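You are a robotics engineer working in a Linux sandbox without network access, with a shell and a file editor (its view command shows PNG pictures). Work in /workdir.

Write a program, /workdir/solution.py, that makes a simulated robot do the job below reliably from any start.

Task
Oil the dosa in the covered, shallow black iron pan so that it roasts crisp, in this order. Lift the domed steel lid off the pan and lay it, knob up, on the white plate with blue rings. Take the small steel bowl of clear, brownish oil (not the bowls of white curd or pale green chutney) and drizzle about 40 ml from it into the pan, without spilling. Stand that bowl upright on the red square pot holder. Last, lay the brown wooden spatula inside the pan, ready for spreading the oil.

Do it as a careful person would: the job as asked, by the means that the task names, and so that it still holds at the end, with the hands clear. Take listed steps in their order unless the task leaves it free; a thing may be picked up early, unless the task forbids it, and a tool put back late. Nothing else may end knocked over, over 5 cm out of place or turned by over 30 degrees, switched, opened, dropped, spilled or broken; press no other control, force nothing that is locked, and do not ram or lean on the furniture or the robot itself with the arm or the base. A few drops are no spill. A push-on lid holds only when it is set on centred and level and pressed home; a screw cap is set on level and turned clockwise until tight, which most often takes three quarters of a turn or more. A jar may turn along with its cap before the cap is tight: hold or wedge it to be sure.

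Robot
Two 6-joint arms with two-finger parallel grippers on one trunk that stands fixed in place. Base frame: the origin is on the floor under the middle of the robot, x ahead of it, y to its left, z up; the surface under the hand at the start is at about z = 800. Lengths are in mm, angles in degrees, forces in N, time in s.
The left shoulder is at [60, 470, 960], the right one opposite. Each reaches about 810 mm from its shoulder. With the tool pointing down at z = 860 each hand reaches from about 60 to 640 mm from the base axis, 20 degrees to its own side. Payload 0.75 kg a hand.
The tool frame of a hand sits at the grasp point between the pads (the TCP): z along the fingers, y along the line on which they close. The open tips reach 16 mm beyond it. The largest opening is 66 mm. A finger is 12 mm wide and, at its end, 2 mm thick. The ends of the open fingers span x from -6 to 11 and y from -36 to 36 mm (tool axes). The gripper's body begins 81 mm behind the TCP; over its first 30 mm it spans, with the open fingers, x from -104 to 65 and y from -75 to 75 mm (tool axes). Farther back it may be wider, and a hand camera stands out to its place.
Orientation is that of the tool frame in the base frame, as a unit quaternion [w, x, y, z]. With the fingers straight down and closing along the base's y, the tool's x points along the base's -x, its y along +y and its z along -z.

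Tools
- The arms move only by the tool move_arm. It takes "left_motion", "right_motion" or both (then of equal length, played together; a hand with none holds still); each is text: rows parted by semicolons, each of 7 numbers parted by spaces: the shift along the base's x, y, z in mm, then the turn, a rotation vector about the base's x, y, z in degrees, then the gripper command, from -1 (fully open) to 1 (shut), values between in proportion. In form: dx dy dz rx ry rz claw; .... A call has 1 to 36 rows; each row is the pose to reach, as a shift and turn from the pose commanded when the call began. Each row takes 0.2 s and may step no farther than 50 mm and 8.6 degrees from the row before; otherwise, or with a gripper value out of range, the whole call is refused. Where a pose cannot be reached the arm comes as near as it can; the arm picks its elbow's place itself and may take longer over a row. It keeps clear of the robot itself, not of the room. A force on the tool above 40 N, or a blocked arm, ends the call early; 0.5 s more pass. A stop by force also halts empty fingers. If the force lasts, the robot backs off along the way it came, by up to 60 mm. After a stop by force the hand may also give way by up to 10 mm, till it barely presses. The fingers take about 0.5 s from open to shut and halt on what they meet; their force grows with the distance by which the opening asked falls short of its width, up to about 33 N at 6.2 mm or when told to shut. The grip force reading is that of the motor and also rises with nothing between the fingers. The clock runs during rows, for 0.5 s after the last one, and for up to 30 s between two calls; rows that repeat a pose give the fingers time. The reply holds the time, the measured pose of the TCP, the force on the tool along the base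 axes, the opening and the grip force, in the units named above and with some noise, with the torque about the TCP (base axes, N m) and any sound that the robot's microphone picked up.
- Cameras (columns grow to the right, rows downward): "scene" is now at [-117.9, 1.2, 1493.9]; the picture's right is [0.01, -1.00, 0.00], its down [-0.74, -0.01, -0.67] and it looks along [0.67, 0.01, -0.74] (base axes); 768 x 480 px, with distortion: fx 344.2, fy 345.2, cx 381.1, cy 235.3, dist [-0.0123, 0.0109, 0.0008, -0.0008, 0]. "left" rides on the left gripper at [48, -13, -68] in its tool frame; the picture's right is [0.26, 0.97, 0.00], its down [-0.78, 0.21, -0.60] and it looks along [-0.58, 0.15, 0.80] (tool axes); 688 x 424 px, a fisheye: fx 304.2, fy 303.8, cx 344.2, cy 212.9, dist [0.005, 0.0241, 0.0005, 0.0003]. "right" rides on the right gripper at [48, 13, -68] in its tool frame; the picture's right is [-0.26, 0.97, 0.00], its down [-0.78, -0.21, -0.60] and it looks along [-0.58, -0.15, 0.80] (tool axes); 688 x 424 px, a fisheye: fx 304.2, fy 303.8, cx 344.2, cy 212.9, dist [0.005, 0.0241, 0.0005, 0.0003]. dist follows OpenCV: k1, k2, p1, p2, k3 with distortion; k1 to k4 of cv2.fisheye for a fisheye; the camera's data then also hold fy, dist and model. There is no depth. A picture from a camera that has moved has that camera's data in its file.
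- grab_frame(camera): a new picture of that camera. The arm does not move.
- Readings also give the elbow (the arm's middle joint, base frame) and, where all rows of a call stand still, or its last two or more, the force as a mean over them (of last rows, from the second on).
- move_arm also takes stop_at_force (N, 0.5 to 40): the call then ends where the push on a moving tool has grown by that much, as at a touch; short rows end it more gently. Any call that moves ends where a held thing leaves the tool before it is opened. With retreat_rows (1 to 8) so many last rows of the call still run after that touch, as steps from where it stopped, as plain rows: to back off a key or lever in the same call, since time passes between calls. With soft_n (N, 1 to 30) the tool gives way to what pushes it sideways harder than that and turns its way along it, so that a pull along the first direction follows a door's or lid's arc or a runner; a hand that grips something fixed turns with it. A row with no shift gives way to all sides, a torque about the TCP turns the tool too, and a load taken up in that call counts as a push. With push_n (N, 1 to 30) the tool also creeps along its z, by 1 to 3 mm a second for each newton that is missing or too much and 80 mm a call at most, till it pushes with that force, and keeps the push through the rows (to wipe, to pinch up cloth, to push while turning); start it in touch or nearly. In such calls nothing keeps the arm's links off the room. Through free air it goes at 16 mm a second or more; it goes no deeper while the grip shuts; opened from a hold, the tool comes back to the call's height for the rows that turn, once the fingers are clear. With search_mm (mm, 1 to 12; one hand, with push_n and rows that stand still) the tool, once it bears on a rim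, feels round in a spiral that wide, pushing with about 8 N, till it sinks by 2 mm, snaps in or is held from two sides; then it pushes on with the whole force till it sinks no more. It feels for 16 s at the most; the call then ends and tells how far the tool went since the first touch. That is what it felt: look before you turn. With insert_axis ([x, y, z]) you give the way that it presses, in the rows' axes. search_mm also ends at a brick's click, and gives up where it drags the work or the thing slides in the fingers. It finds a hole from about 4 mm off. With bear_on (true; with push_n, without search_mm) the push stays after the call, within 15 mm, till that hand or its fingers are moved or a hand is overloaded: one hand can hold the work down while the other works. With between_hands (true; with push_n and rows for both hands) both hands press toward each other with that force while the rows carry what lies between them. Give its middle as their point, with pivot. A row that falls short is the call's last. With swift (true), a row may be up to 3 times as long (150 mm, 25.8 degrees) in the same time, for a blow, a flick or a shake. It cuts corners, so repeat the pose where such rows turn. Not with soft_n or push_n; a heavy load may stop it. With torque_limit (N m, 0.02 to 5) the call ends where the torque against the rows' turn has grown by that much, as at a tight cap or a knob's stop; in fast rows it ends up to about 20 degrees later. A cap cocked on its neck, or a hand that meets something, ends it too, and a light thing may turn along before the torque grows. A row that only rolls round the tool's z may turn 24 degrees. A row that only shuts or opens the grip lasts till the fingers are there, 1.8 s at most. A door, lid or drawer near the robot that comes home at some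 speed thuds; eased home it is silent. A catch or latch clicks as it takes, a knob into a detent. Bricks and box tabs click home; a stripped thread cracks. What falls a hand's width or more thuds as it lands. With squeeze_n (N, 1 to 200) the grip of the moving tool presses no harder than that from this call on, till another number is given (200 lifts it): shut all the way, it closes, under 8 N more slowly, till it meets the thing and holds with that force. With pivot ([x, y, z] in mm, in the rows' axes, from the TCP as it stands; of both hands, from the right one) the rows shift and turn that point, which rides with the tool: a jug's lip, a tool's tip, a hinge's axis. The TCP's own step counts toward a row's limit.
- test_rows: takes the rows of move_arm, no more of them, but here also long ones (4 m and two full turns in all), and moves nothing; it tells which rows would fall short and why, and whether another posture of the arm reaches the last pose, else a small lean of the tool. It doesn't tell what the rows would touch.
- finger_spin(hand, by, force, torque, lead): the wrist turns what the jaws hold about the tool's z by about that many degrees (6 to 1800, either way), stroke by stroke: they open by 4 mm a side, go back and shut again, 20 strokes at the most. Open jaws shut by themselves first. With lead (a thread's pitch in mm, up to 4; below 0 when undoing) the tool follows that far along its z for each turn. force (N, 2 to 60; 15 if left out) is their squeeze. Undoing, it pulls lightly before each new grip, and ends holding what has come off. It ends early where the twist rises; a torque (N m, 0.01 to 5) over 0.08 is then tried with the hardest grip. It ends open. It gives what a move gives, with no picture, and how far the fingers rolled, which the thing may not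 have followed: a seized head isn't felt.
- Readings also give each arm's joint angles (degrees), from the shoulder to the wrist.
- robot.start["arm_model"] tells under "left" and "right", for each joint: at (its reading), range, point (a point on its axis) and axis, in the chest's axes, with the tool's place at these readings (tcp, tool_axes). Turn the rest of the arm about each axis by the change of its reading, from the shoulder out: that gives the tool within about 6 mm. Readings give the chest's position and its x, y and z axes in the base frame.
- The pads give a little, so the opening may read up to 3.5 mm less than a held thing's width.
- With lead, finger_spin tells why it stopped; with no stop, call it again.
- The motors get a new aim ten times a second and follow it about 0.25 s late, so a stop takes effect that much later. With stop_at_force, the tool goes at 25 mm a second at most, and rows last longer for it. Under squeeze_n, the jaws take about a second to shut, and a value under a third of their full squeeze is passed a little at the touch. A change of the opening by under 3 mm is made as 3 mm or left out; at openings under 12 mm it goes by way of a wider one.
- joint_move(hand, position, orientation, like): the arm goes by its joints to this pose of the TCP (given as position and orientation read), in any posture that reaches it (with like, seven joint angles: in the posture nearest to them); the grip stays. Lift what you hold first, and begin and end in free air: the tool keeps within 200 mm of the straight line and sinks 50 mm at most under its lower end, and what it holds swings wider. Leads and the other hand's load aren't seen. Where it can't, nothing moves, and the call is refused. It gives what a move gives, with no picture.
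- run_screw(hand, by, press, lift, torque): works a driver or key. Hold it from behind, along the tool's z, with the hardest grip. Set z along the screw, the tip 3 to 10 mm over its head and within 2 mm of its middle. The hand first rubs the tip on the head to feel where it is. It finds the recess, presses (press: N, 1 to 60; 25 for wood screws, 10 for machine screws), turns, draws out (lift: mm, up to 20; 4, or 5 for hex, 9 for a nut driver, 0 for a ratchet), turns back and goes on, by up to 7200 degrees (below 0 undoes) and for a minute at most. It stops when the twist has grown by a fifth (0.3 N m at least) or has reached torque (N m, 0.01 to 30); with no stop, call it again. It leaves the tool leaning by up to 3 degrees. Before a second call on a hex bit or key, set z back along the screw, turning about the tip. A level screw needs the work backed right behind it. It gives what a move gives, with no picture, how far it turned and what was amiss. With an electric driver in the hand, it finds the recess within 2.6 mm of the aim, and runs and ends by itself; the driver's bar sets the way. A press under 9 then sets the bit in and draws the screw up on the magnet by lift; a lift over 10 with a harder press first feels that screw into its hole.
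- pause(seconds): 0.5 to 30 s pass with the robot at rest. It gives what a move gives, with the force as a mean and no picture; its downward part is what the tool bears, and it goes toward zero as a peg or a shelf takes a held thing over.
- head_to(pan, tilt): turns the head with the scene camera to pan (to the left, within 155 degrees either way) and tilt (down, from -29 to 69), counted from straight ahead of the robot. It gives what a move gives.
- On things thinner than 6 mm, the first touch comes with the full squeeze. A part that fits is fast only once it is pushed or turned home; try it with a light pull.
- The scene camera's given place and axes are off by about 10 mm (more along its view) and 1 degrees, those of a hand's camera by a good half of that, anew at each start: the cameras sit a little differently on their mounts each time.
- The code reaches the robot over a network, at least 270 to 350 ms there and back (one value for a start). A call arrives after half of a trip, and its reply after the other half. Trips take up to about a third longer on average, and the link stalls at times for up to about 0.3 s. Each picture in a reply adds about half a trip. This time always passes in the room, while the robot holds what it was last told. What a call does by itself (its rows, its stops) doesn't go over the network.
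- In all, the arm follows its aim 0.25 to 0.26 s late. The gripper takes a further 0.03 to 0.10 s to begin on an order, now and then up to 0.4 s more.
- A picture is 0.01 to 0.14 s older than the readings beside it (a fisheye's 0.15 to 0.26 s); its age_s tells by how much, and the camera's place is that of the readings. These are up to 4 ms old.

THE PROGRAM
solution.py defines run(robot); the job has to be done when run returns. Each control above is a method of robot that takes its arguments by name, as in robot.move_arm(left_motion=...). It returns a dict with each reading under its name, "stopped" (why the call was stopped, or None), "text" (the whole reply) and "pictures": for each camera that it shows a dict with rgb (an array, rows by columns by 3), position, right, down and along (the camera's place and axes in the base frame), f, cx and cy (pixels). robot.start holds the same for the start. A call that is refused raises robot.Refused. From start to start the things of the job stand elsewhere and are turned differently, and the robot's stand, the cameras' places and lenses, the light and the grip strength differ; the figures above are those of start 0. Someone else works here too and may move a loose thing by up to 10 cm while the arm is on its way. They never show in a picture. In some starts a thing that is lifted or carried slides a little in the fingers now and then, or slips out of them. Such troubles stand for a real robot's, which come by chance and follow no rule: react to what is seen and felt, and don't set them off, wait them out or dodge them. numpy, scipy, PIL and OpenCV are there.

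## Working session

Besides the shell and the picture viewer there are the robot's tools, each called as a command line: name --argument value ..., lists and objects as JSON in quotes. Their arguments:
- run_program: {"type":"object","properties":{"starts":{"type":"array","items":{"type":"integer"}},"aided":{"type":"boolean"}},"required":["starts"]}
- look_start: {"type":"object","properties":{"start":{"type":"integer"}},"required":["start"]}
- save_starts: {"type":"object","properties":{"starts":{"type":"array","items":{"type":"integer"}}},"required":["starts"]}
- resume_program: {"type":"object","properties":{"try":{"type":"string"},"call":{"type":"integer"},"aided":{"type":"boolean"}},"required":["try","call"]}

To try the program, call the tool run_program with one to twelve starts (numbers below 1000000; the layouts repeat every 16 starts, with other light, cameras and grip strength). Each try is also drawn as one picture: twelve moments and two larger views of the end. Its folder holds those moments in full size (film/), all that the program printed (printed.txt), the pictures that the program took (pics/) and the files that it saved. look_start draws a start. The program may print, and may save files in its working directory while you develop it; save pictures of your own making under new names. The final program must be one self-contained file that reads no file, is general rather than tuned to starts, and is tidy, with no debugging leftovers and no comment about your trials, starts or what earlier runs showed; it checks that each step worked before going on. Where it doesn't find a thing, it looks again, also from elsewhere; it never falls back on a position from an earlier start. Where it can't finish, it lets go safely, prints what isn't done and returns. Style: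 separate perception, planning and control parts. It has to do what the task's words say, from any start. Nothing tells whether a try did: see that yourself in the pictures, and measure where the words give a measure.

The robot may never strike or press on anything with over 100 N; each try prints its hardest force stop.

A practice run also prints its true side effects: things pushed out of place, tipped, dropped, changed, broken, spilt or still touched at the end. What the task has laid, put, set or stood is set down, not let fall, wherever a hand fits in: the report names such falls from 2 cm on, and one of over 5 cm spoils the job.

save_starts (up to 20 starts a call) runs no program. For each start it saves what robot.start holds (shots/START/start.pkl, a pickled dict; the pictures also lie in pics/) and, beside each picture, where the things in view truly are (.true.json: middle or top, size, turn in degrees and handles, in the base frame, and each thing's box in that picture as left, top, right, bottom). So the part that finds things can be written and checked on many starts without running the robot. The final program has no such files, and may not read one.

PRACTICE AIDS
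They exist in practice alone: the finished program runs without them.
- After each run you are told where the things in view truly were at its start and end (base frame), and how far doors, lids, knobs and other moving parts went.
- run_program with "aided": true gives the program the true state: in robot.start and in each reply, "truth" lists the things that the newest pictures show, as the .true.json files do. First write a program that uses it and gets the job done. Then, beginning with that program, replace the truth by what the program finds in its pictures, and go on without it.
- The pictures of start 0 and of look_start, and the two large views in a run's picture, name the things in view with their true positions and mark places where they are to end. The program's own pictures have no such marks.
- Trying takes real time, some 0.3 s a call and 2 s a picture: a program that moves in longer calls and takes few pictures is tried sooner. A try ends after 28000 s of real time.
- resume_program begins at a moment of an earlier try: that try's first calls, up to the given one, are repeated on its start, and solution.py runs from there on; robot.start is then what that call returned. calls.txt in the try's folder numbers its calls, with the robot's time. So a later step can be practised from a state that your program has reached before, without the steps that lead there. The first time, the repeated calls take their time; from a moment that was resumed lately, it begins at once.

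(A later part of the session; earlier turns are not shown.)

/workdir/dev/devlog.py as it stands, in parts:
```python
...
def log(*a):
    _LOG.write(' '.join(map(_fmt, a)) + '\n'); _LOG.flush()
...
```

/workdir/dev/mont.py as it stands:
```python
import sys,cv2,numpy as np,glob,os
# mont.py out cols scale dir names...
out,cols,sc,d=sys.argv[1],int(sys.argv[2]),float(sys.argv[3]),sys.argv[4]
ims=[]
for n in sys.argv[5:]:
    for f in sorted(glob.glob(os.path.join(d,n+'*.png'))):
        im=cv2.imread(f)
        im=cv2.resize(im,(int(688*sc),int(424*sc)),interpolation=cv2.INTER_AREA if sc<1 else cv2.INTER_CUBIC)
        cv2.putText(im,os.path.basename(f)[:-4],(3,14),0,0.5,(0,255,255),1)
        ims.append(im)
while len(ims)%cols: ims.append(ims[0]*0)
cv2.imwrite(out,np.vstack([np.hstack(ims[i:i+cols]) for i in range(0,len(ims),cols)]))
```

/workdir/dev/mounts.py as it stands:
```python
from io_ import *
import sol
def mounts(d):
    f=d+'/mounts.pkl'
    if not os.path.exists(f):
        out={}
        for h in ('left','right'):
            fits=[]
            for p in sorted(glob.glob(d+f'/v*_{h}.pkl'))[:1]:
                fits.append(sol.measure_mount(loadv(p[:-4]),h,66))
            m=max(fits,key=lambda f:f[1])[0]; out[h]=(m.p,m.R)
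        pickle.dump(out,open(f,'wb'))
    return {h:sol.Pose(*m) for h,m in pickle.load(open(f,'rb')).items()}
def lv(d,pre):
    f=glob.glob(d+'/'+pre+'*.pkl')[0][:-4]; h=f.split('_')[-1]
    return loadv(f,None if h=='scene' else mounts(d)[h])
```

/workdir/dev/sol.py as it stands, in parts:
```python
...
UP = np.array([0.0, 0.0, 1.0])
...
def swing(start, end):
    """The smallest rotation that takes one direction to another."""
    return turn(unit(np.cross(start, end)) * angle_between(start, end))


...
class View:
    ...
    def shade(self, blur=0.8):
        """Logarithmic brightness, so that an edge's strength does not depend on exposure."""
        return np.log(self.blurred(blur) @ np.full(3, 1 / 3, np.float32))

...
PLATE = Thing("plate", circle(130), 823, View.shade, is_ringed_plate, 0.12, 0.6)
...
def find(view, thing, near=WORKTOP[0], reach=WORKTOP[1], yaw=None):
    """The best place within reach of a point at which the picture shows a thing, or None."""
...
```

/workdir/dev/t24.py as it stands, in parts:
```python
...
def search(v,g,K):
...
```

```bash
cd /workdir; ls runs | tail -30; cut -c1-200 runs/011_start24/log.txt | head -130
```

```text
002_start3
003_start3
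004_start0
004_start3
005_start3
005_start8
006_start3
007_start3
008_start16
008_start17
008_start18
008_start21
008_start23
008_start24
008_start26
008_start30
009_start16
009_start18
009_start23
010_start16
010_start21
010_start24
011_start16
011_start18
011_start19
011_start24
012_start18
013_start19
  #1 head r 1 t 1.3 [299.3, -189.1, 1096.1] hd 0.1 lean 0.6 yz -0.5 F [1.6, 2.7, 2.7] w 66.0 0.1 q [50, 3, 80, 0, 98, 49] 
  #2 move l 16 t 5.3 [300.0, 461.0, 1125.1] hd -0.2 lean 19.6 yz -0.8 F [8.2, -0.7, 7.0] w 66.0 0.1 q [2, -34, 110, 0, 84, 2] 
  #3 move l 12 t 8.5 [397.0, 396.7, 1216.8] hd -12.5 lean 71.5 yz -0.5 F [-2.0, -1.0, 6.6] w 66.0 0.0 q [12, -39, 119, 2, 28, -2] 
  #4 pic left ('steel oil', [688.0, -166.0, 831.0], 0)
mount left [-6.  -0.6 12.7] 1.0
  #5 move l 13 t 13.0 [301.2, 460.6, 1120.9] hd 0.0 lean 20.6 yz 0.0 F [-6.3, -1.0, -7.3] w 66.0 0.0 q [3, -35, 112, -1, 82, 3] 
  #6 move r 11 t 16.0 [299.0, -461.3, 1122.6] hd 0.3 lean 19.8 yz 0.4 F [8.8, 2.9, 9.0] w 66.0 0.0 q [2, -34, 111, 0, 84, 2] 
  #7 move r 13 t 19.4 [397.8, -307.6, 1214.8] hd 30.3 lean 71.3 yz 0.4 F [-1.2, -2.0, 6.7] w 66.0 0.1 q [21, -33, 116, 20, 27, -21] 
  #8 pic right ('steel oil', [688.0, -166.0, 831.0], 0)
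mount right [-4.3  1.8  3.2] 0.98
  #9 move r 14 t 24.1 [299.5, -459.0, 1120.8] hd -0.2 lean 20.9 yz 0.4 F [-5.6, 2.8, -7.9] w 66.0 0.1 q [4, -35, 112, -1, 82, 4] 
  #10 pic scene ('steel oil', [688.0, -166.0, 831.0], 0)
located plate <[371.5 300.9 823. ] tilt [-0.1  0.1] sup 1.00 yaw 0>
  #11 pic scene ('steel oil', [688.0, -166.0, 831.0], 0)
located lid <[391.7 -10.1 824. ] tilt [0.1 0.1] sup 0.98 yaw 0>
  #12 move l 11 t 31.8 [319.8, 352.3, 1021.3] hd -45.3 lean 14.5 yz -0.2 F [-0.1, 1.2, 5.2] w 66.0 0.0 q [20, -22, 121, 7, 68, -27] 
  #13 pic left ('steel oil', [688.0, -166.0, 831.0], 0)
sighted plate <[393.9 305.8 826.9] tilt [-0.3  6.3] sup 0.82 yaw 0>
  #14 move l 13 t 36.5 [363.6, 31.1, 996.8] hd -55.7 lean 20.6 yz -3.1 F [-10.5, 14.2, -5.8] w 66.0 0.0 q [54, 22, 74, 4, 64, -2] 
  #15 pic left ('steel oil', [688.0, -166.0, 831.0], 0)
  #16 move l 8 t 39.9 [392.5, -4.6, 920.7] hd -55.0 lean 18.4 yz -1.8 F [-11.8, 16.4, -2.0] w 66.0 0.1 q [54, 36, 66, 2, 60, -1] 
  #17 pic left ('steel oil', [688.0, -166.0, 831.0], 0)
homing lid's knob <[396.7  -5.7 883.1] tilt [ 0.7 -0.6] sup 0.80 yaw 0>
  #18 move l 8 t 43.2 [397.6, -4.3, 882.9] hd -54.7 lean 18.5 yz -1.6 F [0.6, -2.4, 6.5] w 66.0 0.0 q [54, 38, 69, 2, 55, -2] 
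  #19 move l 3 t 45.2 [396.9, -4.6, 881.3] hd -54.8 lean 18.3 yz -1.9 F [-2.1, 0.7, 4.9] w 30.4 30.8 q [54, 38, 69, 2, 55, -2] 
  #20 move l 7 t 47.5 [397.6, -4.0, 904.6] hd -54.5 lean 17.5 yz -1.7 F [0.5, -0.7, -11.1] w 30.4 31.1 q [54, 38, 65, 2, 60, -1] 
  #21 move l 3 t 48.9 [398.0, -4.3, 914.0] hd -54.5 lean 18.3 yz -1.8 F [12.4, -17.3, -5.4] w 30.4 31.6 q [54, 37, 65, 2, 60, -1] 
  #22 move l 25 t 54.7 [365.4, 326.3, 928.2] hd -45.8 lean 21.3 yz -5.5 F [13.1, -4.6, -1.9] w 30.4 31.7 q [17, -7, 127, 20, 46, -41] 
  #23 move l 4 t 56.3 [391.7, 327.2, 912.3] hd -45.5 lean 20.6 yz -4.5 F [-10.8, 2.1, -1.4] w 30.4 31.6 q [16, -1, 124, 20, 44, -42] 
  #24 pic scene ('steel oil', [688.0, -166.0, 831.0], 0)
  #25 move l 6 t 58.8 [392.9, 326.6, 886.7] hd -45.8 lean 20.7 yz -4.2 F [0.1, -1.7, 8.0] w 30.1 30.6 q [16, 2, 126, 22, 38, -45] 
  #26 move l 3 t 60.2 [393.1, 326.5, 882.8] hd -45.8 lean 20.6 yz -4.3 F [-0.6, -1.5, 7.7] w 29.9 29.7 q [16, 2, 126, 22, 38, -45] 
  #27 move l 3 t 61.6 [393.2, 326.4, 879.7] hd -45.8 lean 20.7 yz -4.2 F [-0.1, -2.0, 6.1] w 29.7 29.5 q [16, 3, 126, 23, 37, -46] 
  #28 move l 3 t 63.0 [393.4, 326.2, 877.7] hd -45.8 lean 20.8 yz -4.2 F [-0.6, 0.0, 12.6] w 29.7 29.3 q [16, 3, 127, 23, 37, -46] 
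  #29 move l 3 t 64.4 [393.8, 326.2, 877.4] hd -45.8 lean 21.1 yz -4.2 F [-3.9, 2.0, 20.5] w 29.7 28.9 q [16, 3, 127, 23, 36, -46] 
  #30 move l 3 t 65.8 [394.4, 326.2, 876.9] hd -45.6 lean 21.5 yz -4.1 F [-5.0, 3.4, 22.6] w 29.7 28.8 q [16, 3, 127, 24, 36, -47] 
  #31 move l 2 t 67.1 [394.2, 326.3, 877.2] hd -45.6 lean 21.3 yz -4.1 F [-7.4, 0.5, 6.7] w 29.5 28.6 q [16, 3, 127, 24, 36, -47] 
  #32 move l 3 t 68.7 [392.7, 321.8, 879.5] hd -45.7 lean 21.3 yz -4.3 F [-8.8, -2.4, 12.3] w 64.2 0.0 q [17, 3, 127, 24, 36, -46] 
  #33 move l 10 t 71.5 [394.3, 327.5, 993.0] hd -45.2 lean 20.5 yz -4.2 F [0.5, -0.8, -8.9] w 65.6 0.1 q [16, -8, 114, 16, 59, -35] 
  #34 move l 11 t 74.5 [304.4, 459.5, 1125.3] hd -0.1 lean 21.0 yz -5.2 F [3.1, -1.3, -6.8] w 65.6 0.0 q [-2, -34, 110, 6, 83, -1] 
  #35 pic scene ('steel oil', [688.0, -166.0, 831.0], 0)
located pan with the dosa <[394.7  -9.8 806. ] tilt [ 0.  -0.1] sup 0.88 yaw 0>
  #36 pic scene ('steel oil', [688.0, -166.0, 831.0], 0)
located oil bowl <[ 674.8 -170.8  861. ] tilt [-0.2  0. ] sup 0.77 yaw 0>
  #37 move r 14 t 82.6 [544.3, -231.1, 1021.9] hd 34.8 lean 24.4 yz -0.0 F [-18.2, -9.0, -7.0] w 66.0 0.1 q [25, 20, 73, 5, 63, -11] 
  #38 pic right ('steel oil', [688.0, -166.0, 831.0], 0)
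sighted oil bowl <[ 684.2 -164.2  867.6] tilt [-2.9  0.7] sup 0.97 yaw 0>
  #39 move r 3 t 85.4 [544.5, -230.6, 1022.3] hd 35.2 lean 24.4 yz -0.1 F [-7.4, -3.6, -0.1] w 40.0 0.1 q [25, 20, 73, 5, 63, -12] 
  #40 move r 11 t 88.4 [607.8, -164.8, 927.0] hd 45.1 lean 46.5 yz -2.1 F [-10.7, -5.1, 2.6] w 40.0 0.0 q [25, 32, 80, 32, 25, -45] 
  #41 pic right ('steel oil', [688.0, -166.0, 831.0], 0)
homing oil bowl <[ 683.3 -164.7  861.3] tilt [0.  1.1] sup 0.94 yaw 0>
  #42 move r 6 t 91.4 [642.3, -141.6, 887.6] hd 44.6 lean 45.9 yz -3.3 F [-20.8, -9.7, 1.7] w 40.0 0.1 q [26, 44, 68, 26, 26, -39] 
  #43 pic right ('steel oil', [688.0, -166.0, 831.0], 0)
homing oil bowl <[ 684.9 -163.5  861.5] tilt [0.2 0. ] sup 0.84 yaw 0>
  #44 move r 4 t 94.3 [651.7, -134.8, 874.6] hd 45.0 lean 45.9 yz -3.4 F [-22.3, -11.1, 2.5] w 40.0 0.0 q [26, 47, 64, 25, 27, -38] 
  #45 move r 5 t 96.1 [650.9, -132.8, 855.2] hd 45.2 lean 46.0 yz -3.2 F [5.3, 1.6, 5.5] w 40.0 0.1 q [26, 49, 64, 28, 24, -41] 
  #46 pic right ('steel oil', [688.0, -166.0, 831.0], 0)
  #47 move r 3 t 98.2 [651.6, -133.0, 854.5] hd 45.5 lean 46.3 yz -4.0 F [2.7, -0.1, 3.9] w 7.7 32.1 q [26, 49, 64, 28, 24, -42] 
  #48 move r 7 t 100.5 [649.3, -133.8, 865.4] hd 45.3 lean 45.4 yz -9.9 F [22.2, 10.4, -9.2] w 6.4 32.0 q [28, 47, 66, 13, 23, -32] 
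  #49 move r 4 t 102.1 [651.4, -132.7, 877.6] hd 45.3 lean 46.8 yz -10.7 F [17.7, 7.0, -8.7] w 6.2 32.0 q [28, 46, 66, 13, 22, -32] 
  #50 pic right ('steel oil', [681.0, -167.0, 854.0], 2)
  #51 move r 22 t 107.8 [528.6, -152.5, 895.4] hd 55.4 lean 47.5 yz -11.0 F [15.3, 7.9, -8.5] w 6.2 32.1 q [30, 25, 101, 57, 13, -81] 
  #52 move l 18 t 112.2 [352.6, 90.4, 1009.2] hd -82.0 lean 10.9 yz -1.7 F [-10.4, 12.5, -5.1] w 65.6 0.0 q [49, 18, 76, 7, 78, -34] 
  #53 pic left ('steel oil', [563.0, -179.0, 874.0], 4)
  #54 move l 9 t 115.3 [357.4, 91.4, 1007.5] hd -81.9 lean 32.8 yz -0.8 F [12.2, -11.6, 1.4] w 65.6 0.0 q [44, 8, 96, 26, 52, -50] 
  #55 pic left ('steel oil', [563.0, -179.0, 874.0], 4)
  #56 move r 27 t 121.9 [349.9, -32.8, 897.1] hd 85.5 lean 45.1 yz -10.3 F [-7.9, -9.0, -1.9] w 6.2 32.4 q [50, 20, 108, 62, 20, -93] 
  #57 move r 9 t 124.6 [316.3, -5.3, 891.1] hd 86.1 lean 44.8 yz -10.6 F [-6.7, -12.8, 2.0] w 6.2 31.6 q [56, 21, 108, 59, 16, -87] 
STATE [-1.7927858948769468, -45.67309587036713, 0.5025350798320083] [[-0.7020283731682498, -0.10114447165105826, -0.7049297547423918], [-0.009186494169698948, 0.9910665945871555, -0.13305116842135972]
  #58 pic left ('steel oil', [360.0, -12.0, 870.0], 2)
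  #59 pic left ('steel oil', [360.0, -12.0, 870.0], 2)
  #60 move r 3 t 126.9 [323.9, -2.6, 892.2] hd 85.1 lean 48.1 yz -10.9 F [0.9, 2.4, 2.2] w 6.2 32.0 q [55, 21, 108, 75, 15, -103] 
  #61 pic left ('steel oil', [368.0, -7.0, 872.0], 5)
  #62 move r 5 t 129.2 [318.1, -1.0, 885.2] hd 85.7 lean 43.8 yz -7.7 F [-6.2, -9.4, 1.5] w 6.2 32.1 q [56, 22, 106, 57, 18, -83] 
  #63 pic left ('steel oil', [360.0, -7.0, 862.0], 2)
  #64 move r 6 t 131.7 [312.1, -8.1, 887.3] hd 86.7 lean 42.5 yz -13.6 F [11.0, 12.8, -8.8] w 6.2 32.2 q [58, 20, 108, 43, 13, -72] 
  #65 pic left ('steel oil', [357.0, -16.0, 868.0], 4)
  #66 move r 4 t 133.8 [318.3, -5.7, 893.8] hd 85.2 lean 45.5 yz -11.2 F [-7.0, -5.9, 2.4] w 5.9 32.0 q [56, 20, 108, 60, 14, -88] 
  #67 move r 2 t 135.0 [316.7, -5.9, 886.8] hd 85.7 lean 44.6 yz -10.5 F [-9.7, -9.5, 1.7] w 5.9 32.1 q [56, 21, 108, 60, 15, -87] 
  #68 pic left ('steel oil', [361.0, -12.0, 866.0], 2)
  #69 move r 11 t 138.5 [321.0, -5.2, 918.8] hd 85.2 lean 44.3 yz 8.2 F [-11.7, -11.3, -1.8] w 5.9 32.1 q [50, 22, 99, 54, 36, -70] 
  #70 move r 12 t 141.7 [323.7, -5.8, 928.9] hd 84.8 lean 45.4 yz 14.1 F [-13.4, -11.5, -1.8] w 5.9 32.0 q [48, 22, 97, 54, 43, -66] 
TILT 25 24.77
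  #71 pic left ('steel oil', [354.0, -12.0, 893.0], 24)
  #72 paus r 1 t 146.9 [324.4, -5.2, 929.7] hd 84.9 lean 45.6 yz 14.0 F [-8.9, -8.3, -1.0] w 5.9 31.8 q [48, 22, 96, 54, 43, -66] 
  #73 pic left ('steel oil', [355.0, -11.0, 894.0], 23)
  #74 move r 10 t 150.3 [315.7, -4.7, 885.8] hd 86.1 lean 44.6 yz -10.2 F [5.0, 5.3, -1.1] w 5.9 32.0 q [56, 21, 108, 60, 16, -88] 
  #75 paus r 1 t 153.2 [315.0, -5.3, 884.9] hd 86.0 lean 44.5 yz -10.1 F [3.6, 3.6, -0.3] w 5.9 31.6 q [56, 21, 108, 60, 16, -88] 
  #76 pic left ('steel oil', [359.0, -11.0, 863.0], 2)
  #77 move r 12 t 156.8 [323.4, -5.4, 927.3] hd 84.9 lean 45.2 yz 10.6 F [-12.0, -11.8, -1.0] w 5.9 32.4 q [49, 22, 98, 54, 39, -68] 
  #78 move r 13 t 160.2 [325.3, -5.8, 934.0] hd 84.7 lean 46.7 yz 17.5 F [-10.1, -8.6, -1.1] w 5.9 32.4 q [48, 23, 95, 56, 46, -65] 
TILT 28 28.23
  #79 pic left ('steel oil', [354.0, -11.0, 897.0], 27)
  #80 paus r 1 t 165.5 [325.9, -5.5, 934.3] hd 84.7 lean 46.7 yz 17.5 F [-7.8, -5.3, -0.3] w 5.9 32.0 q [47, 23, 95, 56, 46, -65] 
  #81 pic left ('steel oil', [354.0, -11.0, 897.0], 27)
  #82 move r 11 t 169.0 [316.4, -6.3, 885.0] hd 86.5 lean 44.1 yz -9.9 F [7.0, 5.2, -2.0] w 5.9 31.8 q [56, 21, 108, 59, 16, -87] 
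  #83 move r 2 t 170.2 [317.2, -3.9, 889.8] hd 85.8 lean 45.0 yz -11.0 F [11.5, 14.0, -8.9] w 5.9 31.5 q [56, 21, 108, 59, 15, -87] 
  #84 paus r 1 t 173.0 [316.8, -4.3, 890.0] hd 85.8 lean 45.0 yz -11.0 F [9.5, 11.4, -7.5] w 5.9 32.4 q [56, 21, 108, 59, 15, -87] 
  #85 pic left ('steel oil', [361.0, -10.0, 869.0], 3)
  #86 move r 14 t 177.1 [325.6, -6.1, 931.3] hd 83.9 lean 45.7 yz 13.5 F [-10.2, -10.8, -1.8] w 5.9 32.2 q [49, 22, 97, 54, 42, -66] 
  #87 move r 13 t 180.5 [327.2, -5.6, 937.8] hd 85.0 lean 47.4 yz 20.4 F [-12.2, -12.1, -2.5] w 5.9 32.3 q [47, 24, 93, 56, 49, -63] 
TILT 31 31.08
  #88 pic left ('steel oil', [354.0, -11.0, 900.0], 30)
  #89 paus r 1 t 185.8 [328.1, -4.9, 938.5] hd 84.9 lean 47.5 yz 20.3 F [-8.9, -8.1, -2.2] w 5.7 31.9 q [46, 24, 93, 56, 49, -63] 
  #90 pic left ('steel oil', [355.0, -10.0, 900.0], 30)
  #91 move r 12 t 189.4 [315.4, -5.5, 885.4] hd 86.6 lean 44.3 yz -9.8 F [6.4, 6.7, -4.3] w 5.7 31.9 q [56, 21, 108, 60, 16, -88] 
  #92 move r 2 t 190.7 [318.4, -5.2, 890.2] hd 85.8 lean 45.0 yz -10.8 F [10.5, 13.9, -8.2] w 5.7 31.9 q [56, 21, 108, 60, 15, -88] 
  #93 paus r 1 t 193.4 [318.0, -5.5, 890.4] hd 85.8 lean 45.0 yz -10.8 F [8.2, 11.9, -7.9] w 5.7 31.8 q [56, 21, 108, 60, 15, -88] 
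  #94 pic left ('steel oil', [362.0, -11.0, 869.0], 3)
  #95 move r 16 t 197.9 [325.9, -5.4, 934.6] hd 83.7 lean 46.1 yz 16.5 F [-13.0, -12.4, -0.7] w 5.7 32.3 q [48, 23, 95, 54, 44, -64] 
  #96 move r 13 t 201.3 [330.0, -5.5, 941.5] hd 84.8 lean 48.6 yz 23.4 F [-12.7, -10.7, -1.9] w 5.7 31.7 q [46, 25, 92, 57, 52, -62] 
TILT 34 34.07
  #97 pic left ('steel oil', [355.0, -10.0, 902.0], 33)
  #98 paus r 1 t 206.6 [331.0, -5.0, 942.0] hd 84.9 lean 48.7 yz 23.3 F [-9.9, -8.3, -1.2] w 5.7 31.3 q [46, 25, 91, 57, 52, -62] 
  #99 pic left ('steel oil', [356.0, -9.0, 903.0], 33)
  #100 move r 13 t 210.5 [316.0, -5.3, 888.2] hd 86.4 lean 44.5 yz -9.5 F [8.4, 9.0, -3.3] w 5.7 31.7 q [56, 21, 108, 59, 17, -87] 
  #101 paus r 1 t 213.3 [315.5, -5.7, 887.7] hd 86.5 lean 44.3 yz -9.5 F [5.9, 6.6, -2.5] w 5.7 31.6 q [56, 21, 108, 59, 17, -87] 
  #102 pic left ('steel oil', [359.0, -10.0, 866.0], 2)
  #103 move l 18 t 218.2 [304.2, 458.3, 1122.8] hd -0.6 lean 20.8 yz -5.5 F [2.8, -0.9, -6.8] w 65.6 0.0 q [-2, -34, 111, 6, 83, -2] 
  #104 pic scene ('steel oil', [359.0, -11.0, 865.0], 2)
  #105 head r 1 t 222.4 [315.0, -6.2, 887.5] hd 86.4 lean 44.3 yz -9.6 F [3.6, 2.2, -2.7] w 5.7 31.9 q [56, 21, 108, 59, 17, -87] 
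  #106 pic scene ('steel oil', [359.0, -11.0, 865.0], 3)
  #107 head r 1 t 226.8 [314.8, -6.2, 887.6] hd 86.4 lean 44.3 yz -9.6 F [2.4, 3.7, -2.4] w 5.7 32.3 q [56, 21, 108, 59, 17, -87] 
  #108 pic scene ('steel oil', [358.0, -11.0, 866.0], 3)
  #109 head r 1 t 230.9 [314.7, -6.2, 887.7] hd 86.5 lean 44.3 yz -9.6 F [1.7, 2.3, -2.0] w 5.7 31.8 q [56, 21, 108, 59, 17, -87] 
  #110 pic scene ('steel oil', [358.0, -11.0, 866.0], 3)
Traceback (most recent call last):
  File "solution.py", line 1073, in run
    try: _real_run(_Spy(robot))
         ~~~~~~~~~^^^^^^^^^^^^^
```

```bash
cd /workdir; python3 dev/mont.py /tmp/m.png 3 0.75 runs/011_start24 v005 v01[0-9] v05[0-9] v10[0-9] v11[0-9]; ls runs/011_start24 runs/011_start24/film | head -150 | tr '\n' ' '
```

```text
runs/011_start24: calls.txt film film.png log.txt mounts.pkl pics printed.txt solution.py v004_left.pkl v004_left.png v008_right.pkl v008_right.png v010_scene.pkl v010_scene.png v011_scene.pkl v011_scene.png v013_left.pkl v013_left.png v015_left.pkl v015_left.png v017_left.pkl v017_left.png v024_scene.pkl v024_scene.png v035_scene.pkl v035_scene.png v036_scene.pkl v036_scene.png v038_right.pkl v038_right.png v041_right.pkl v041_right.png v043_right.pkl v043_right.png v046_right.pkl v046_right.png v050_right.pkl v050_right.png v053_left.pkl v053_left.png v055_left.pkl v055_left.png v058_left.pkl v058_left.png v059_left.pkl v059_left.png v061_left.pkl v061_left.png v063_left.pkl v063_left.png v065_left.pkl v065_left.png v068_left.pkl v068_left.png v071_left.pkl v071_left.png v073_left.pkl v073_left.png v076_left.pkl v076_left.png v079_left.pkl v079_left.png v081_left.pkl v081_left.png v085_left.pkl v085_left.png v088_left.pkl v088_left.png v090_left.pkl v090_left.png v094_left.pkl v094_left.png v097_left.pkl v097_left.png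 v099_left.pkl v099_left.png v102_left.pkl v102_left.png v104_scene.pkl v104_scene.png v106_scene.pkl v106_scene.png v108_scene.pkl v108_scene.png v110_scene.pkl v110_scene.png  runs/011_start24/film: 00_0s.png 01_19s.png 02_40s.png 03_57s.png 04_74s.png 05_83s.png 06_108s.png 07_129s.png 08_157s.png 09_189s.png 10_223s.png 11_231s.png 
```

```bash
cd /workdir; python3 dev/mont.py /tmp/m.png 3 0.8 runs/011_start24 v010 v013 v024 v038 v046 v050 v058 v097 v104
```

```text
(no output)
```

View /tmp/m.png

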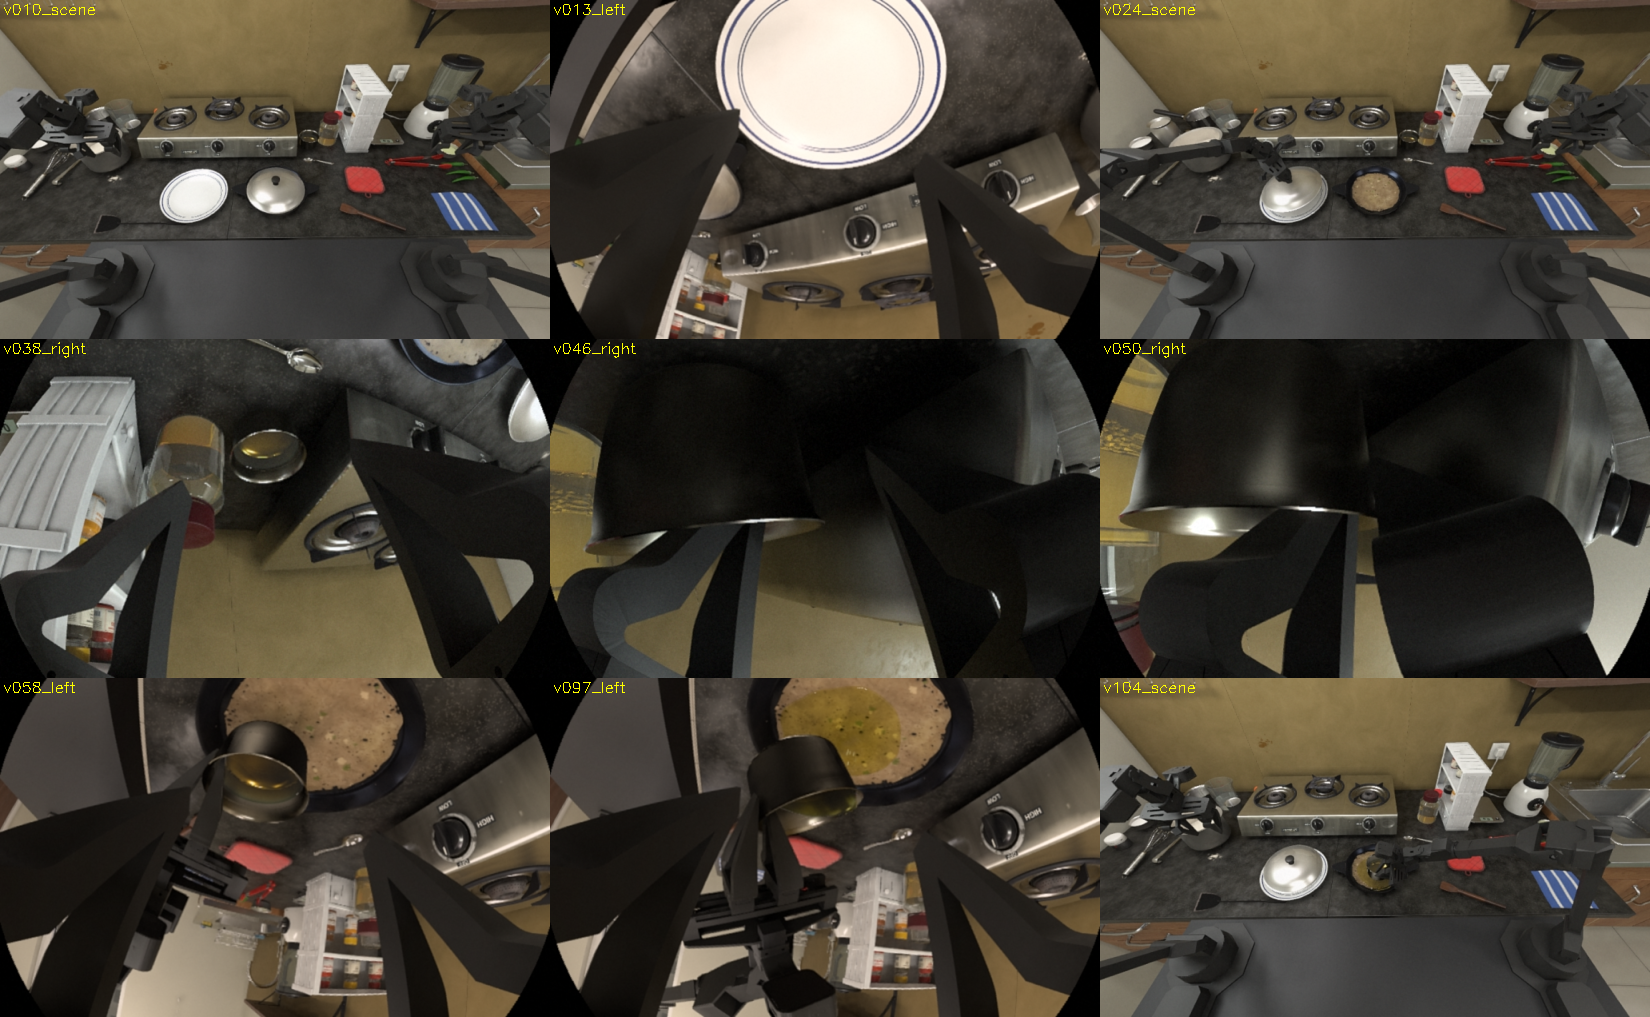

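```bash
cd /workdir; cat > dev/t30.py <<'E'
from mounts import *
from sol import *
import re
def closed(view): return cv2.morphologyEx(view.shade(), cv2.MORPH_CLOSE, cv2.getStructuringElement(cv2.MORPH_ELLIPSE,(9,9)))
for d in sorted(glob.glob('runs/0[01][019]_*')):
    if not os.path.exists(d+'/log.txt'): continue
    L=open(d+'/log.txt').read().split('\n')
    for i,l in enumerate(L):
        if l.startswith('sighted plate'):
            n=int(re.search(r'#(\d+)',L[i-1]).group(1))
            v=lv(d,f'v{n:03d}')
            t=[o for k,o in v.truth.items() if 'plate' in k]
            c=np.array(t[0]['centre']) if t else None
            near=np.array([float(x) for x in re.search(r'<\[(.*?)\]',l).group(1).split()])
            out=[]
            for th in (PLATE,PLATE._replace(image=closed)):
                f=find(v,th,near,(130,130)); tcp=v.tool.p
                out.append((np.round(tcp+swing(f.axis,UP)@(f.centre-tcp),1),np.round(f.axis[:2]*57.3,1),round(f.support,2)))
            print(d,c,*out)
E
python3 dev/t30.py
python3 - <<'E'
import pickle,glob,numpy as np
s=pickle.load(open('/workdir/shots/0/start.pkl','rb'))
m=s['arm_model']['right']; print(m['range'])
import json
for k in range(16):
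    t=json.load(open(glob.glob(f'/workdir/shots/{k}/pics/*scene.true.json')[0]))
    t=t if isinstance(t,list) else t.get('things',t)
    print(k,*[(o['name'][:12],o.get('centre'),o.get('turn',o.get('yaw'))) for o in t if any(w in o['name'] for w in ('wooden spat','holder','pan','spoon'))][:5])
print([o['name'] for o in t])
E
```

```text
runs/010_start16 [430. 370. 812.] (array([430.9, 374. , 823.9]), array([ 0.7, -0.5]), 1.0) (array([430.9, 374.3, 823.8]), array([ 0.7, -0.5]), 1.0)
runs/010_start21 [380. 320. 812.] (array([379.1, 321.5, 824. ]), array([2.6, 2.3]), 1.0) (array([378.5, 321.6, 823.7]), array([2.4, 2.4]), 1.0)
runs/010_start24 [380. 320. 812.] (array([392.2, 327.7, 822.3]), array([-0.3,  6.3]), 0.81) (array([378.2, 312.8, 828.7]), array([-1.7,  3.1]), 1.0)
runs/011_start16 [430. 370. 812.] (array([430.8, 374.6, 823.8]), array([ 0.7, -0.4]), 1.0) (array([430.4, 374.7, 823.5]), array([ 0.6, -0.4]), 1.0)
runs/011_start18 [495. 400. 812.] (array([494.9, 400.7, 823.4]), array([0.1, 0.1]), 1.0) (array([496.4, 401.7, 823.3]), array([0.4, 0.3]), 1.0)
runs/011_start19 [380. 320. 812.] (array([384.6, 321.7, 826.6]), array([-1.3,  1.9]), 1.0) (array([384.3, 321.9, 826.4]), array([-1.4,  1.9]), 1.0)
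runs/011_start24 [380. 320. 812.] (array([393.4, 327. , 823.1]), array([-0.2,  6.2]), 0.8) (array([378.4, 312.5, 828.8]), array([-1.8,  3.1]), 1.0)
[[-175.0, 175.0], [-104.0, 70.0], [0.0, 0.0], [2.0, 178.0], [-175.0, 175.0], [-105.0, 126.0], [-175.0, 175.0]]
0 ('steel pan li', [450.0, 50.0, 852.0], -90.0) ('iron dosa pa', [450.0, 50.0, 813.0], -90.0) ('pot holder', [478.0, -285.0, 806.0], 89.0) ('wooden spatu', [303.0, -297.0, 807.0], -121.0) ('oil spoon', [615.0, -150.0, 807.0], 82.0)
1 ('steel pan li', [400.0, -50.0, 852.0], -90.0) ('iron dosa pa', [400.0, -50.0, 813.0], -90.0) ('pot holder', [411.0, -423.0, 806.0], -96.0) ('wooden spatu', [234.0, -386.0, 807.0], 90.0) ('oil spoon', [565.0, -250.0, 807.0], 82.0)
2 ('steel pan li', [450.0, 0.0, 852.0], -90.0) ('iron dosa pa', [450.0, 0.0, 813.0], -90.0) ('pot holder', [471.0, -303.0, 806.0], 54.0) ('wooden spatu', [298.0, -419.0, 807.0], -72.0) ('oil spoon', [615.0, -200.0, 807.0], 82.0)
3 ('steel pan li', [400.0, 0.0, 852.0], -90.0) ('iron dosa pa', [400.0, 0.0, 813.0], -90.0) ('pot holder', [429.0, -301.0, 806.0], -88.0) ('wooden spatu', [266.0, -354.0, 807.0], -74.0) ('oil spoon', [565.0, -200.0, 807.0], 82.0)
4 ('steel pan li', [400.0, 0.0, 852.0], -90.0) ('iron dosa pa', [400.0, 0.0, 813.0], -90.0) ('pot holder', [423.0, -318.0, 806.0], -139.0) ('wooden spatu', [260.0, -321.0, 807.0], 93.0) ('oil spoon', [565.0, -200.0, 807.0], 82.0)
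5 ('steel pan li', [400.0, 0.0, 852.0], -90.0) ('iron dosa pa', [400.0, 0.0, 813.0], -90.0) ('pot holder', [419.0, -305.0, 806.0], 54.0) ('wooden spatu', [280.0, -329.0, 807.0], -90.0) ('oil spoon', [565.0, -200.0, 807.0], 82.0)
6 ('steel pan li', [400.0, 0.0, 852.0], -90.0) ('iron dosa pa', [400.0, 0.0, 813.0], -90.0) ('pot holder', [439.0, -277.0, 806.0], -87.0) ('wooden spatu', [287.0, -403.0, 807.0], 79.0) ('oil spoon', [565.0, -200.0, 807.0], 82.0)
7 ('steel pan li', [400.0, 0.0, 852.0], -90.0) ('iron dosa pa', [400.0, 0.0, 813.0], -90.0) ('pot holder', [449.0, -381.0, 806.0], 6.0) ('wooden spatu', [271.0, -416.0, 807.0], 103.0) ('oil spoon', [565.0, -200.0, 807.0], 82.0)
8 ('steel pan li', [400.0, 0.0, 852.0], -90.0) ('iron dosa pa', [400.0, 0.0, 813.0], -90.0) ('pot holder', [444.0, -374.0, 806.0], 85.0) ('wooden spatu', [272.0, -348.0, 807.0], 64.0) ('oil spoon', [565.0, -200.0, 807.0], 82.0)
9 ('steel pan li', [400.0, 0.0, 852.0], -90.0) ('iron dosa pa', [400.0, 0.0, 813.0], -90.0) ('pot holder', [413.0, -335.0, 806.0], -101.0) ('wooden spatu', [280.0, -329.0, 807.0], -90.0) ('oil spoon', [565.0, -200.0, 807.0], 82.0)
10 ('steel pan li', [400.0, 0.0, 852.0], -90.0) ('iron dosa pa', [400.0, 0.0, 813.0], -90.0) ('pot holder', [402.0, -418.0, 806.0], -157.0) ('wooden spatu', [244.0, -430.0, 807.0], -84.0) ('oil spoon', [565.0, -200.0, 807.0], 82.0)
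11 ('steel pan li', [400.0, 50.0, 852.0], -90.0) ('iron dosa pa', [400.0, 50.0, 813.0], -90.0) ('pot holder', [417.0, -275.0, 806.0], -117.0) ('wooden spatu', [235.0, -301.0, 807.0], -103.0) ('oil spoon', [565.0, -150.0, 807.0], 82.0)
12 ('steel pan li', [400.0, 0.0, 852.0], -90.0) ('iron dosa pa', [400.0, 0.0, 813.0], -90.0) ('pot holder', [440.0, -300.0, 806.0], -90.0) ('wooden spatu', [269.0, -364.0, 807.0], -72.0) ('oil spoon', [565.0, -200.0, 807.0], 82.0)
13 ('steel pan li', [400.0, 50.0, 852.0], -90.0) ('iron dosa pa', [400.0, 50.0, 813.0], -90.0) ('pot holder', [419.0, -252.0, 806.0], -150.0) ('wooden spatu', [236.0, -394.0, 807.0], 75.0) ('oil spoon', [565.0, -150.0, 807.0], 82.0)
14 ('steel pan li', [400.0, -50.0, 852.0], -90.0) ('iron dosa pa', [400.0, -50.0, 813.0], -90.0) ('pot holder', [437.0, -429.0, 806.0], 163.0) ('wooden spatu', [256.0, -470.0, 807.0], 66.0) ('oil spoon', [565.0, -250.0, 807.0], 82.0)
15 ('steel pan li', [400.0, 50.0, 852.0], -90.0) ('iron dosa pa', [400.0, 50.0, 813.0], -90.0) ('pot holder', [392.0, -246.0, 806.0], 156.0) ('wooden spatu', [226.0, -210.0, 807.0], 96.0) ('oil spoon', [565.0, -150.0, 807.0], 82.0)
['steel pan lid', 'dinner plate', 'steel oil bowl', 'iron dosa pan', 'pot holder', 'wooden spatula', 'oil spoon', 'right burner knob', 'lid', 'paprika jar', 'oil jar', 'middle burner knob']
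```

```bash
cd /workdir; cp -r src /tmp/src_ctx3; grep -h "move r" runs/011_start16/log.txt runs/011_start18/log.txt | cut -c1-170 | awk 'NR>4' | grep -v "w 66" | head -40; grep -h "move r" runs/012_start18/log.txt | cut -c1-200 | head -20
```

```text
  #41 move r 3 t 88.9 [568.2, -189.6, 1022.2] hd 35.0 lean 24.5 yz 0.0 F [-20.4, -12.0, -7.4] w 40.0 0.1 q [28, 29, 59, 3, 68, -8] 
  #42 move r 13 t 92.3 [665.1, -125.9, 929.6] hd 45.5 lean 55.8 yz -2.5 F [-15.8, -6.8, 4.5] w 40.0 0.2 q [25, 44, 64, 42, 23, -53] 
  #44 move r 3 t 94.8 [660.4, -105.7, 927.1] hd 45.2 lean 57.2 yz -2.5 F [-17.5, -9.2, 3.6] w 40.0 0.0 q [28, 45, 63, 42, 20, -52] 
  #46 move r 5 t 97.8 [688.6, -81.8, 892.4] hd 44.2 lean 59.7 yz -0.3 F [-22.8, -9.7, 5.7] w 40.0 0.0 q [28, 56, 49, 43, 21, -50] 
  #48 move r 4 t 100.8 [694.7, -71.8, 878.9] hd 45.1 lean 59.4 yz -0.5 F [-22.3, -10.7, 5.7] w 40.0 0.1 q [28, 61, 43, 40, 23, -46] 
  #49 move r 5 t 102.6 [693.5, -71.2, 857.2] hd 45.5 lean 59.0 yz -0.3 F [-9.6, -4.3, 7.7] w 40.0 0.0 q [28, 63, 43, 42, 22, -50] 
  #51 move r 3 t 104.7 [695.5, -72.5, 857.8] hd 45.0 lean 59.4 yz -0.5 F [0.6, -0.8, 5.4] w 8.3 26.0 q [28, 63, 43, 42, 21, -50] 
  #52 move r 7 t 106.9 [694.5, -74.0, 868.3] hd 45.5 lean 58.3 yz -7.3 F [31.3, 12.7, -11.2] w 5.0 26.3 q [29, 61, 44, 31, 20, -44] 
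  #53 move r 4 t 108.5 [694.2, -73.7, 869.5] hd 45.1 lean 58.2 yz -7.0 F [13.4, 4.7, -14.3] w 5.0 26.0 q [30, 61, 44, 30, 20, -43] 
  #55 move r 22 t 110.3 [691.5, -72.6, 870.5] hd 45.2 lean 57.9 yz -6.7 F [-27.2, -10.8, 2.3] w 5.0 25.9 q [30, 60, 45, 30, 20, -43] stopped in row 3 (right hand): the fo
  #6 move r 11 t 15.9 [299.2, -461.2, 1122.0] hd 0.2 lean 19.7 yz 0.4 F [9.9, 0.7, 9.2] w 65.9 0.0 q [2, -34, 111, 0, 84, 2] 
  #7 move r 13 t 19.4 [396.5, -306.9, 1215.7] hd 30.5 lean 72.0 yz 0.5 F [-2.1, 0.4, 6.2] w 65.9 0.2 q [21, -33, 117, 21, 26, -22] 
  #9 move r 14 t 24.3 [299.4, -460.9, 1120.6] hd -0.4 lean 20.5 yz -0.1 F [-6.2, 1.7, -5.4] w 65.9 0.1 q [3, -35, 112, -1, 83, 3] 
  #38 move r 15 t 88.3 [568.5, -214.7, 1020.5] hd 34.7 lean 24.3 yz -0.1 F [-21.8, -10.7, -7.4] w 65.9 0.1 q [25, 27, 63, 4, 66, -10] 
  #40 move r 3 t 91.3 [568.5, -214.1, 1020.6] hd 35.3 lean 24.3 yz -0.2 F [-8.7, -4.3, -0.6] w 40.1 0.2 q [25, 27, 63, 4, 66, -11] 
  #41 move r 12 t 94.5 [663.0, -168.0, 927.9] hd 44.9 lean 47.5 yz 1.4 F [-22.1, -7.9, 0.8] w 40.1 0.1 q [21, 43, 62, 33, 35, -43] 
  #43 move r 3 t 97.1 [675.6, -174.1, 933.6] hd 45.0 lean 50.4 yz 0.5 F [-20.8, -7.4, 1.1] w 40.1 0.0 q [20, 44, 61, 37, 34, -48] 
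  #45 move r 5 t 100.1 [699.6, -149.3, 892.7] hd 44.8 lean 50.2 yz 0.1 F [-29.0, -11.3, 2.1] w 40.1 0.1 q [22, 54, 48, 32, 34, -43] 
  #47 move r 4 t 103.2 [707.4, -142.3, 878.4] hd 45.1 lean 50.9 yz 0.2 F [-29.0, -11.1, 2.4] w 40.1 0.0 q [22, 59, 43, 33, 34, -43] 
  #48 move r 5 t 105.0 [707.4, -141.4, 859.3] hd 45.2 lean 51.1 yz 0.3 F [5.5, 1.2, 5.6] w 40.1 0.0 q [22, 60, 44, 35, 32, -46] 
  #50 move r 3 t 107.3 [707.9, -141.0, 858.5] hd 45.4 lean 51.6 yz -0.1 F [10.4, 2.1, 6.7] w 8.4 23.3 q [22, 60, 44, 36, 32, -47] 
  #51 move r 7 t 109.5 [705.5, -143.5, 863.3] hd 45.3 lean 50.1 yz -5.7 F [35.8, 13.6, -10.2] w 6.7 23.0 q [23, 58, 47, 28, 29, -43] 
  #52 move r 5 t 111.4 [707.5, -140.7, 877.3] hd 45.3 lean 51.0 yz -6.9 F [5.1, 2.0, -11.5] w 6.7 23.3 q [24, 57, 46, 26, 29, -42] 
  #54 move r 22 t 113.3 [704.3, -140.2, 873.2] hd 45.6 lean 50.5 yz -6.3 F [-26.3, -9.7, -1.8] w 6.7 23.1 q [24, 57, 47, 27, 29, -43] stopped in row 3 (right hand): the f
  #1 move r 22 t 113.3 [705.3, -140.2, 875.4] hd 45.4 lean 50.7 yz -6.5 F [-24.6, -9.4, -1.4] w 6.7 23.0 q [24, 57, 47, 27, 29, -43] stopped in row 3 (right hand): the force on the tool passed its lim
  #2 move r 21 t 118.4 [686.3, -145.3, 857.9] hd 45.6 lean 49.6 yz -7.0 F [29.7, 10.9, -9.7] w 6.7 22.4 q [24, 53, 57, 30, 24, -47]  stops so far: 1, the hardest at 40 N
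  #3 move r 22 t 123.7 [667.2, -146.1, 860.6] hd 45.0 lean 50.3 yz -6.2 F [27.3, 10.2, -11.4] w 6.5 23.2 q [25, 49, 65, 36, 20, -52]  stops so far: 1, the hardest at 40 N
  #4 move r 22 t 128.9 [652.6, -147.2, 874.3] hd 45.3 lean 51.4 yz -7.2 F [23.0, 9.4, -10.6] w 6.5 22.8 q [25, 45, 72, 40, 17, -57]  stops so far: 1, the hardest at 40 N
  #5 move r 18 t 133.4 [636.3, -147.6, 880.9] hd 45.2 lean 51.2 yz -7.0 F [22.1, 9.9, -11.8] w 6.5 22.6 q [26, 41, 76, 42, 16, -59]  stops so far: 1, the hardest at 40 N
```

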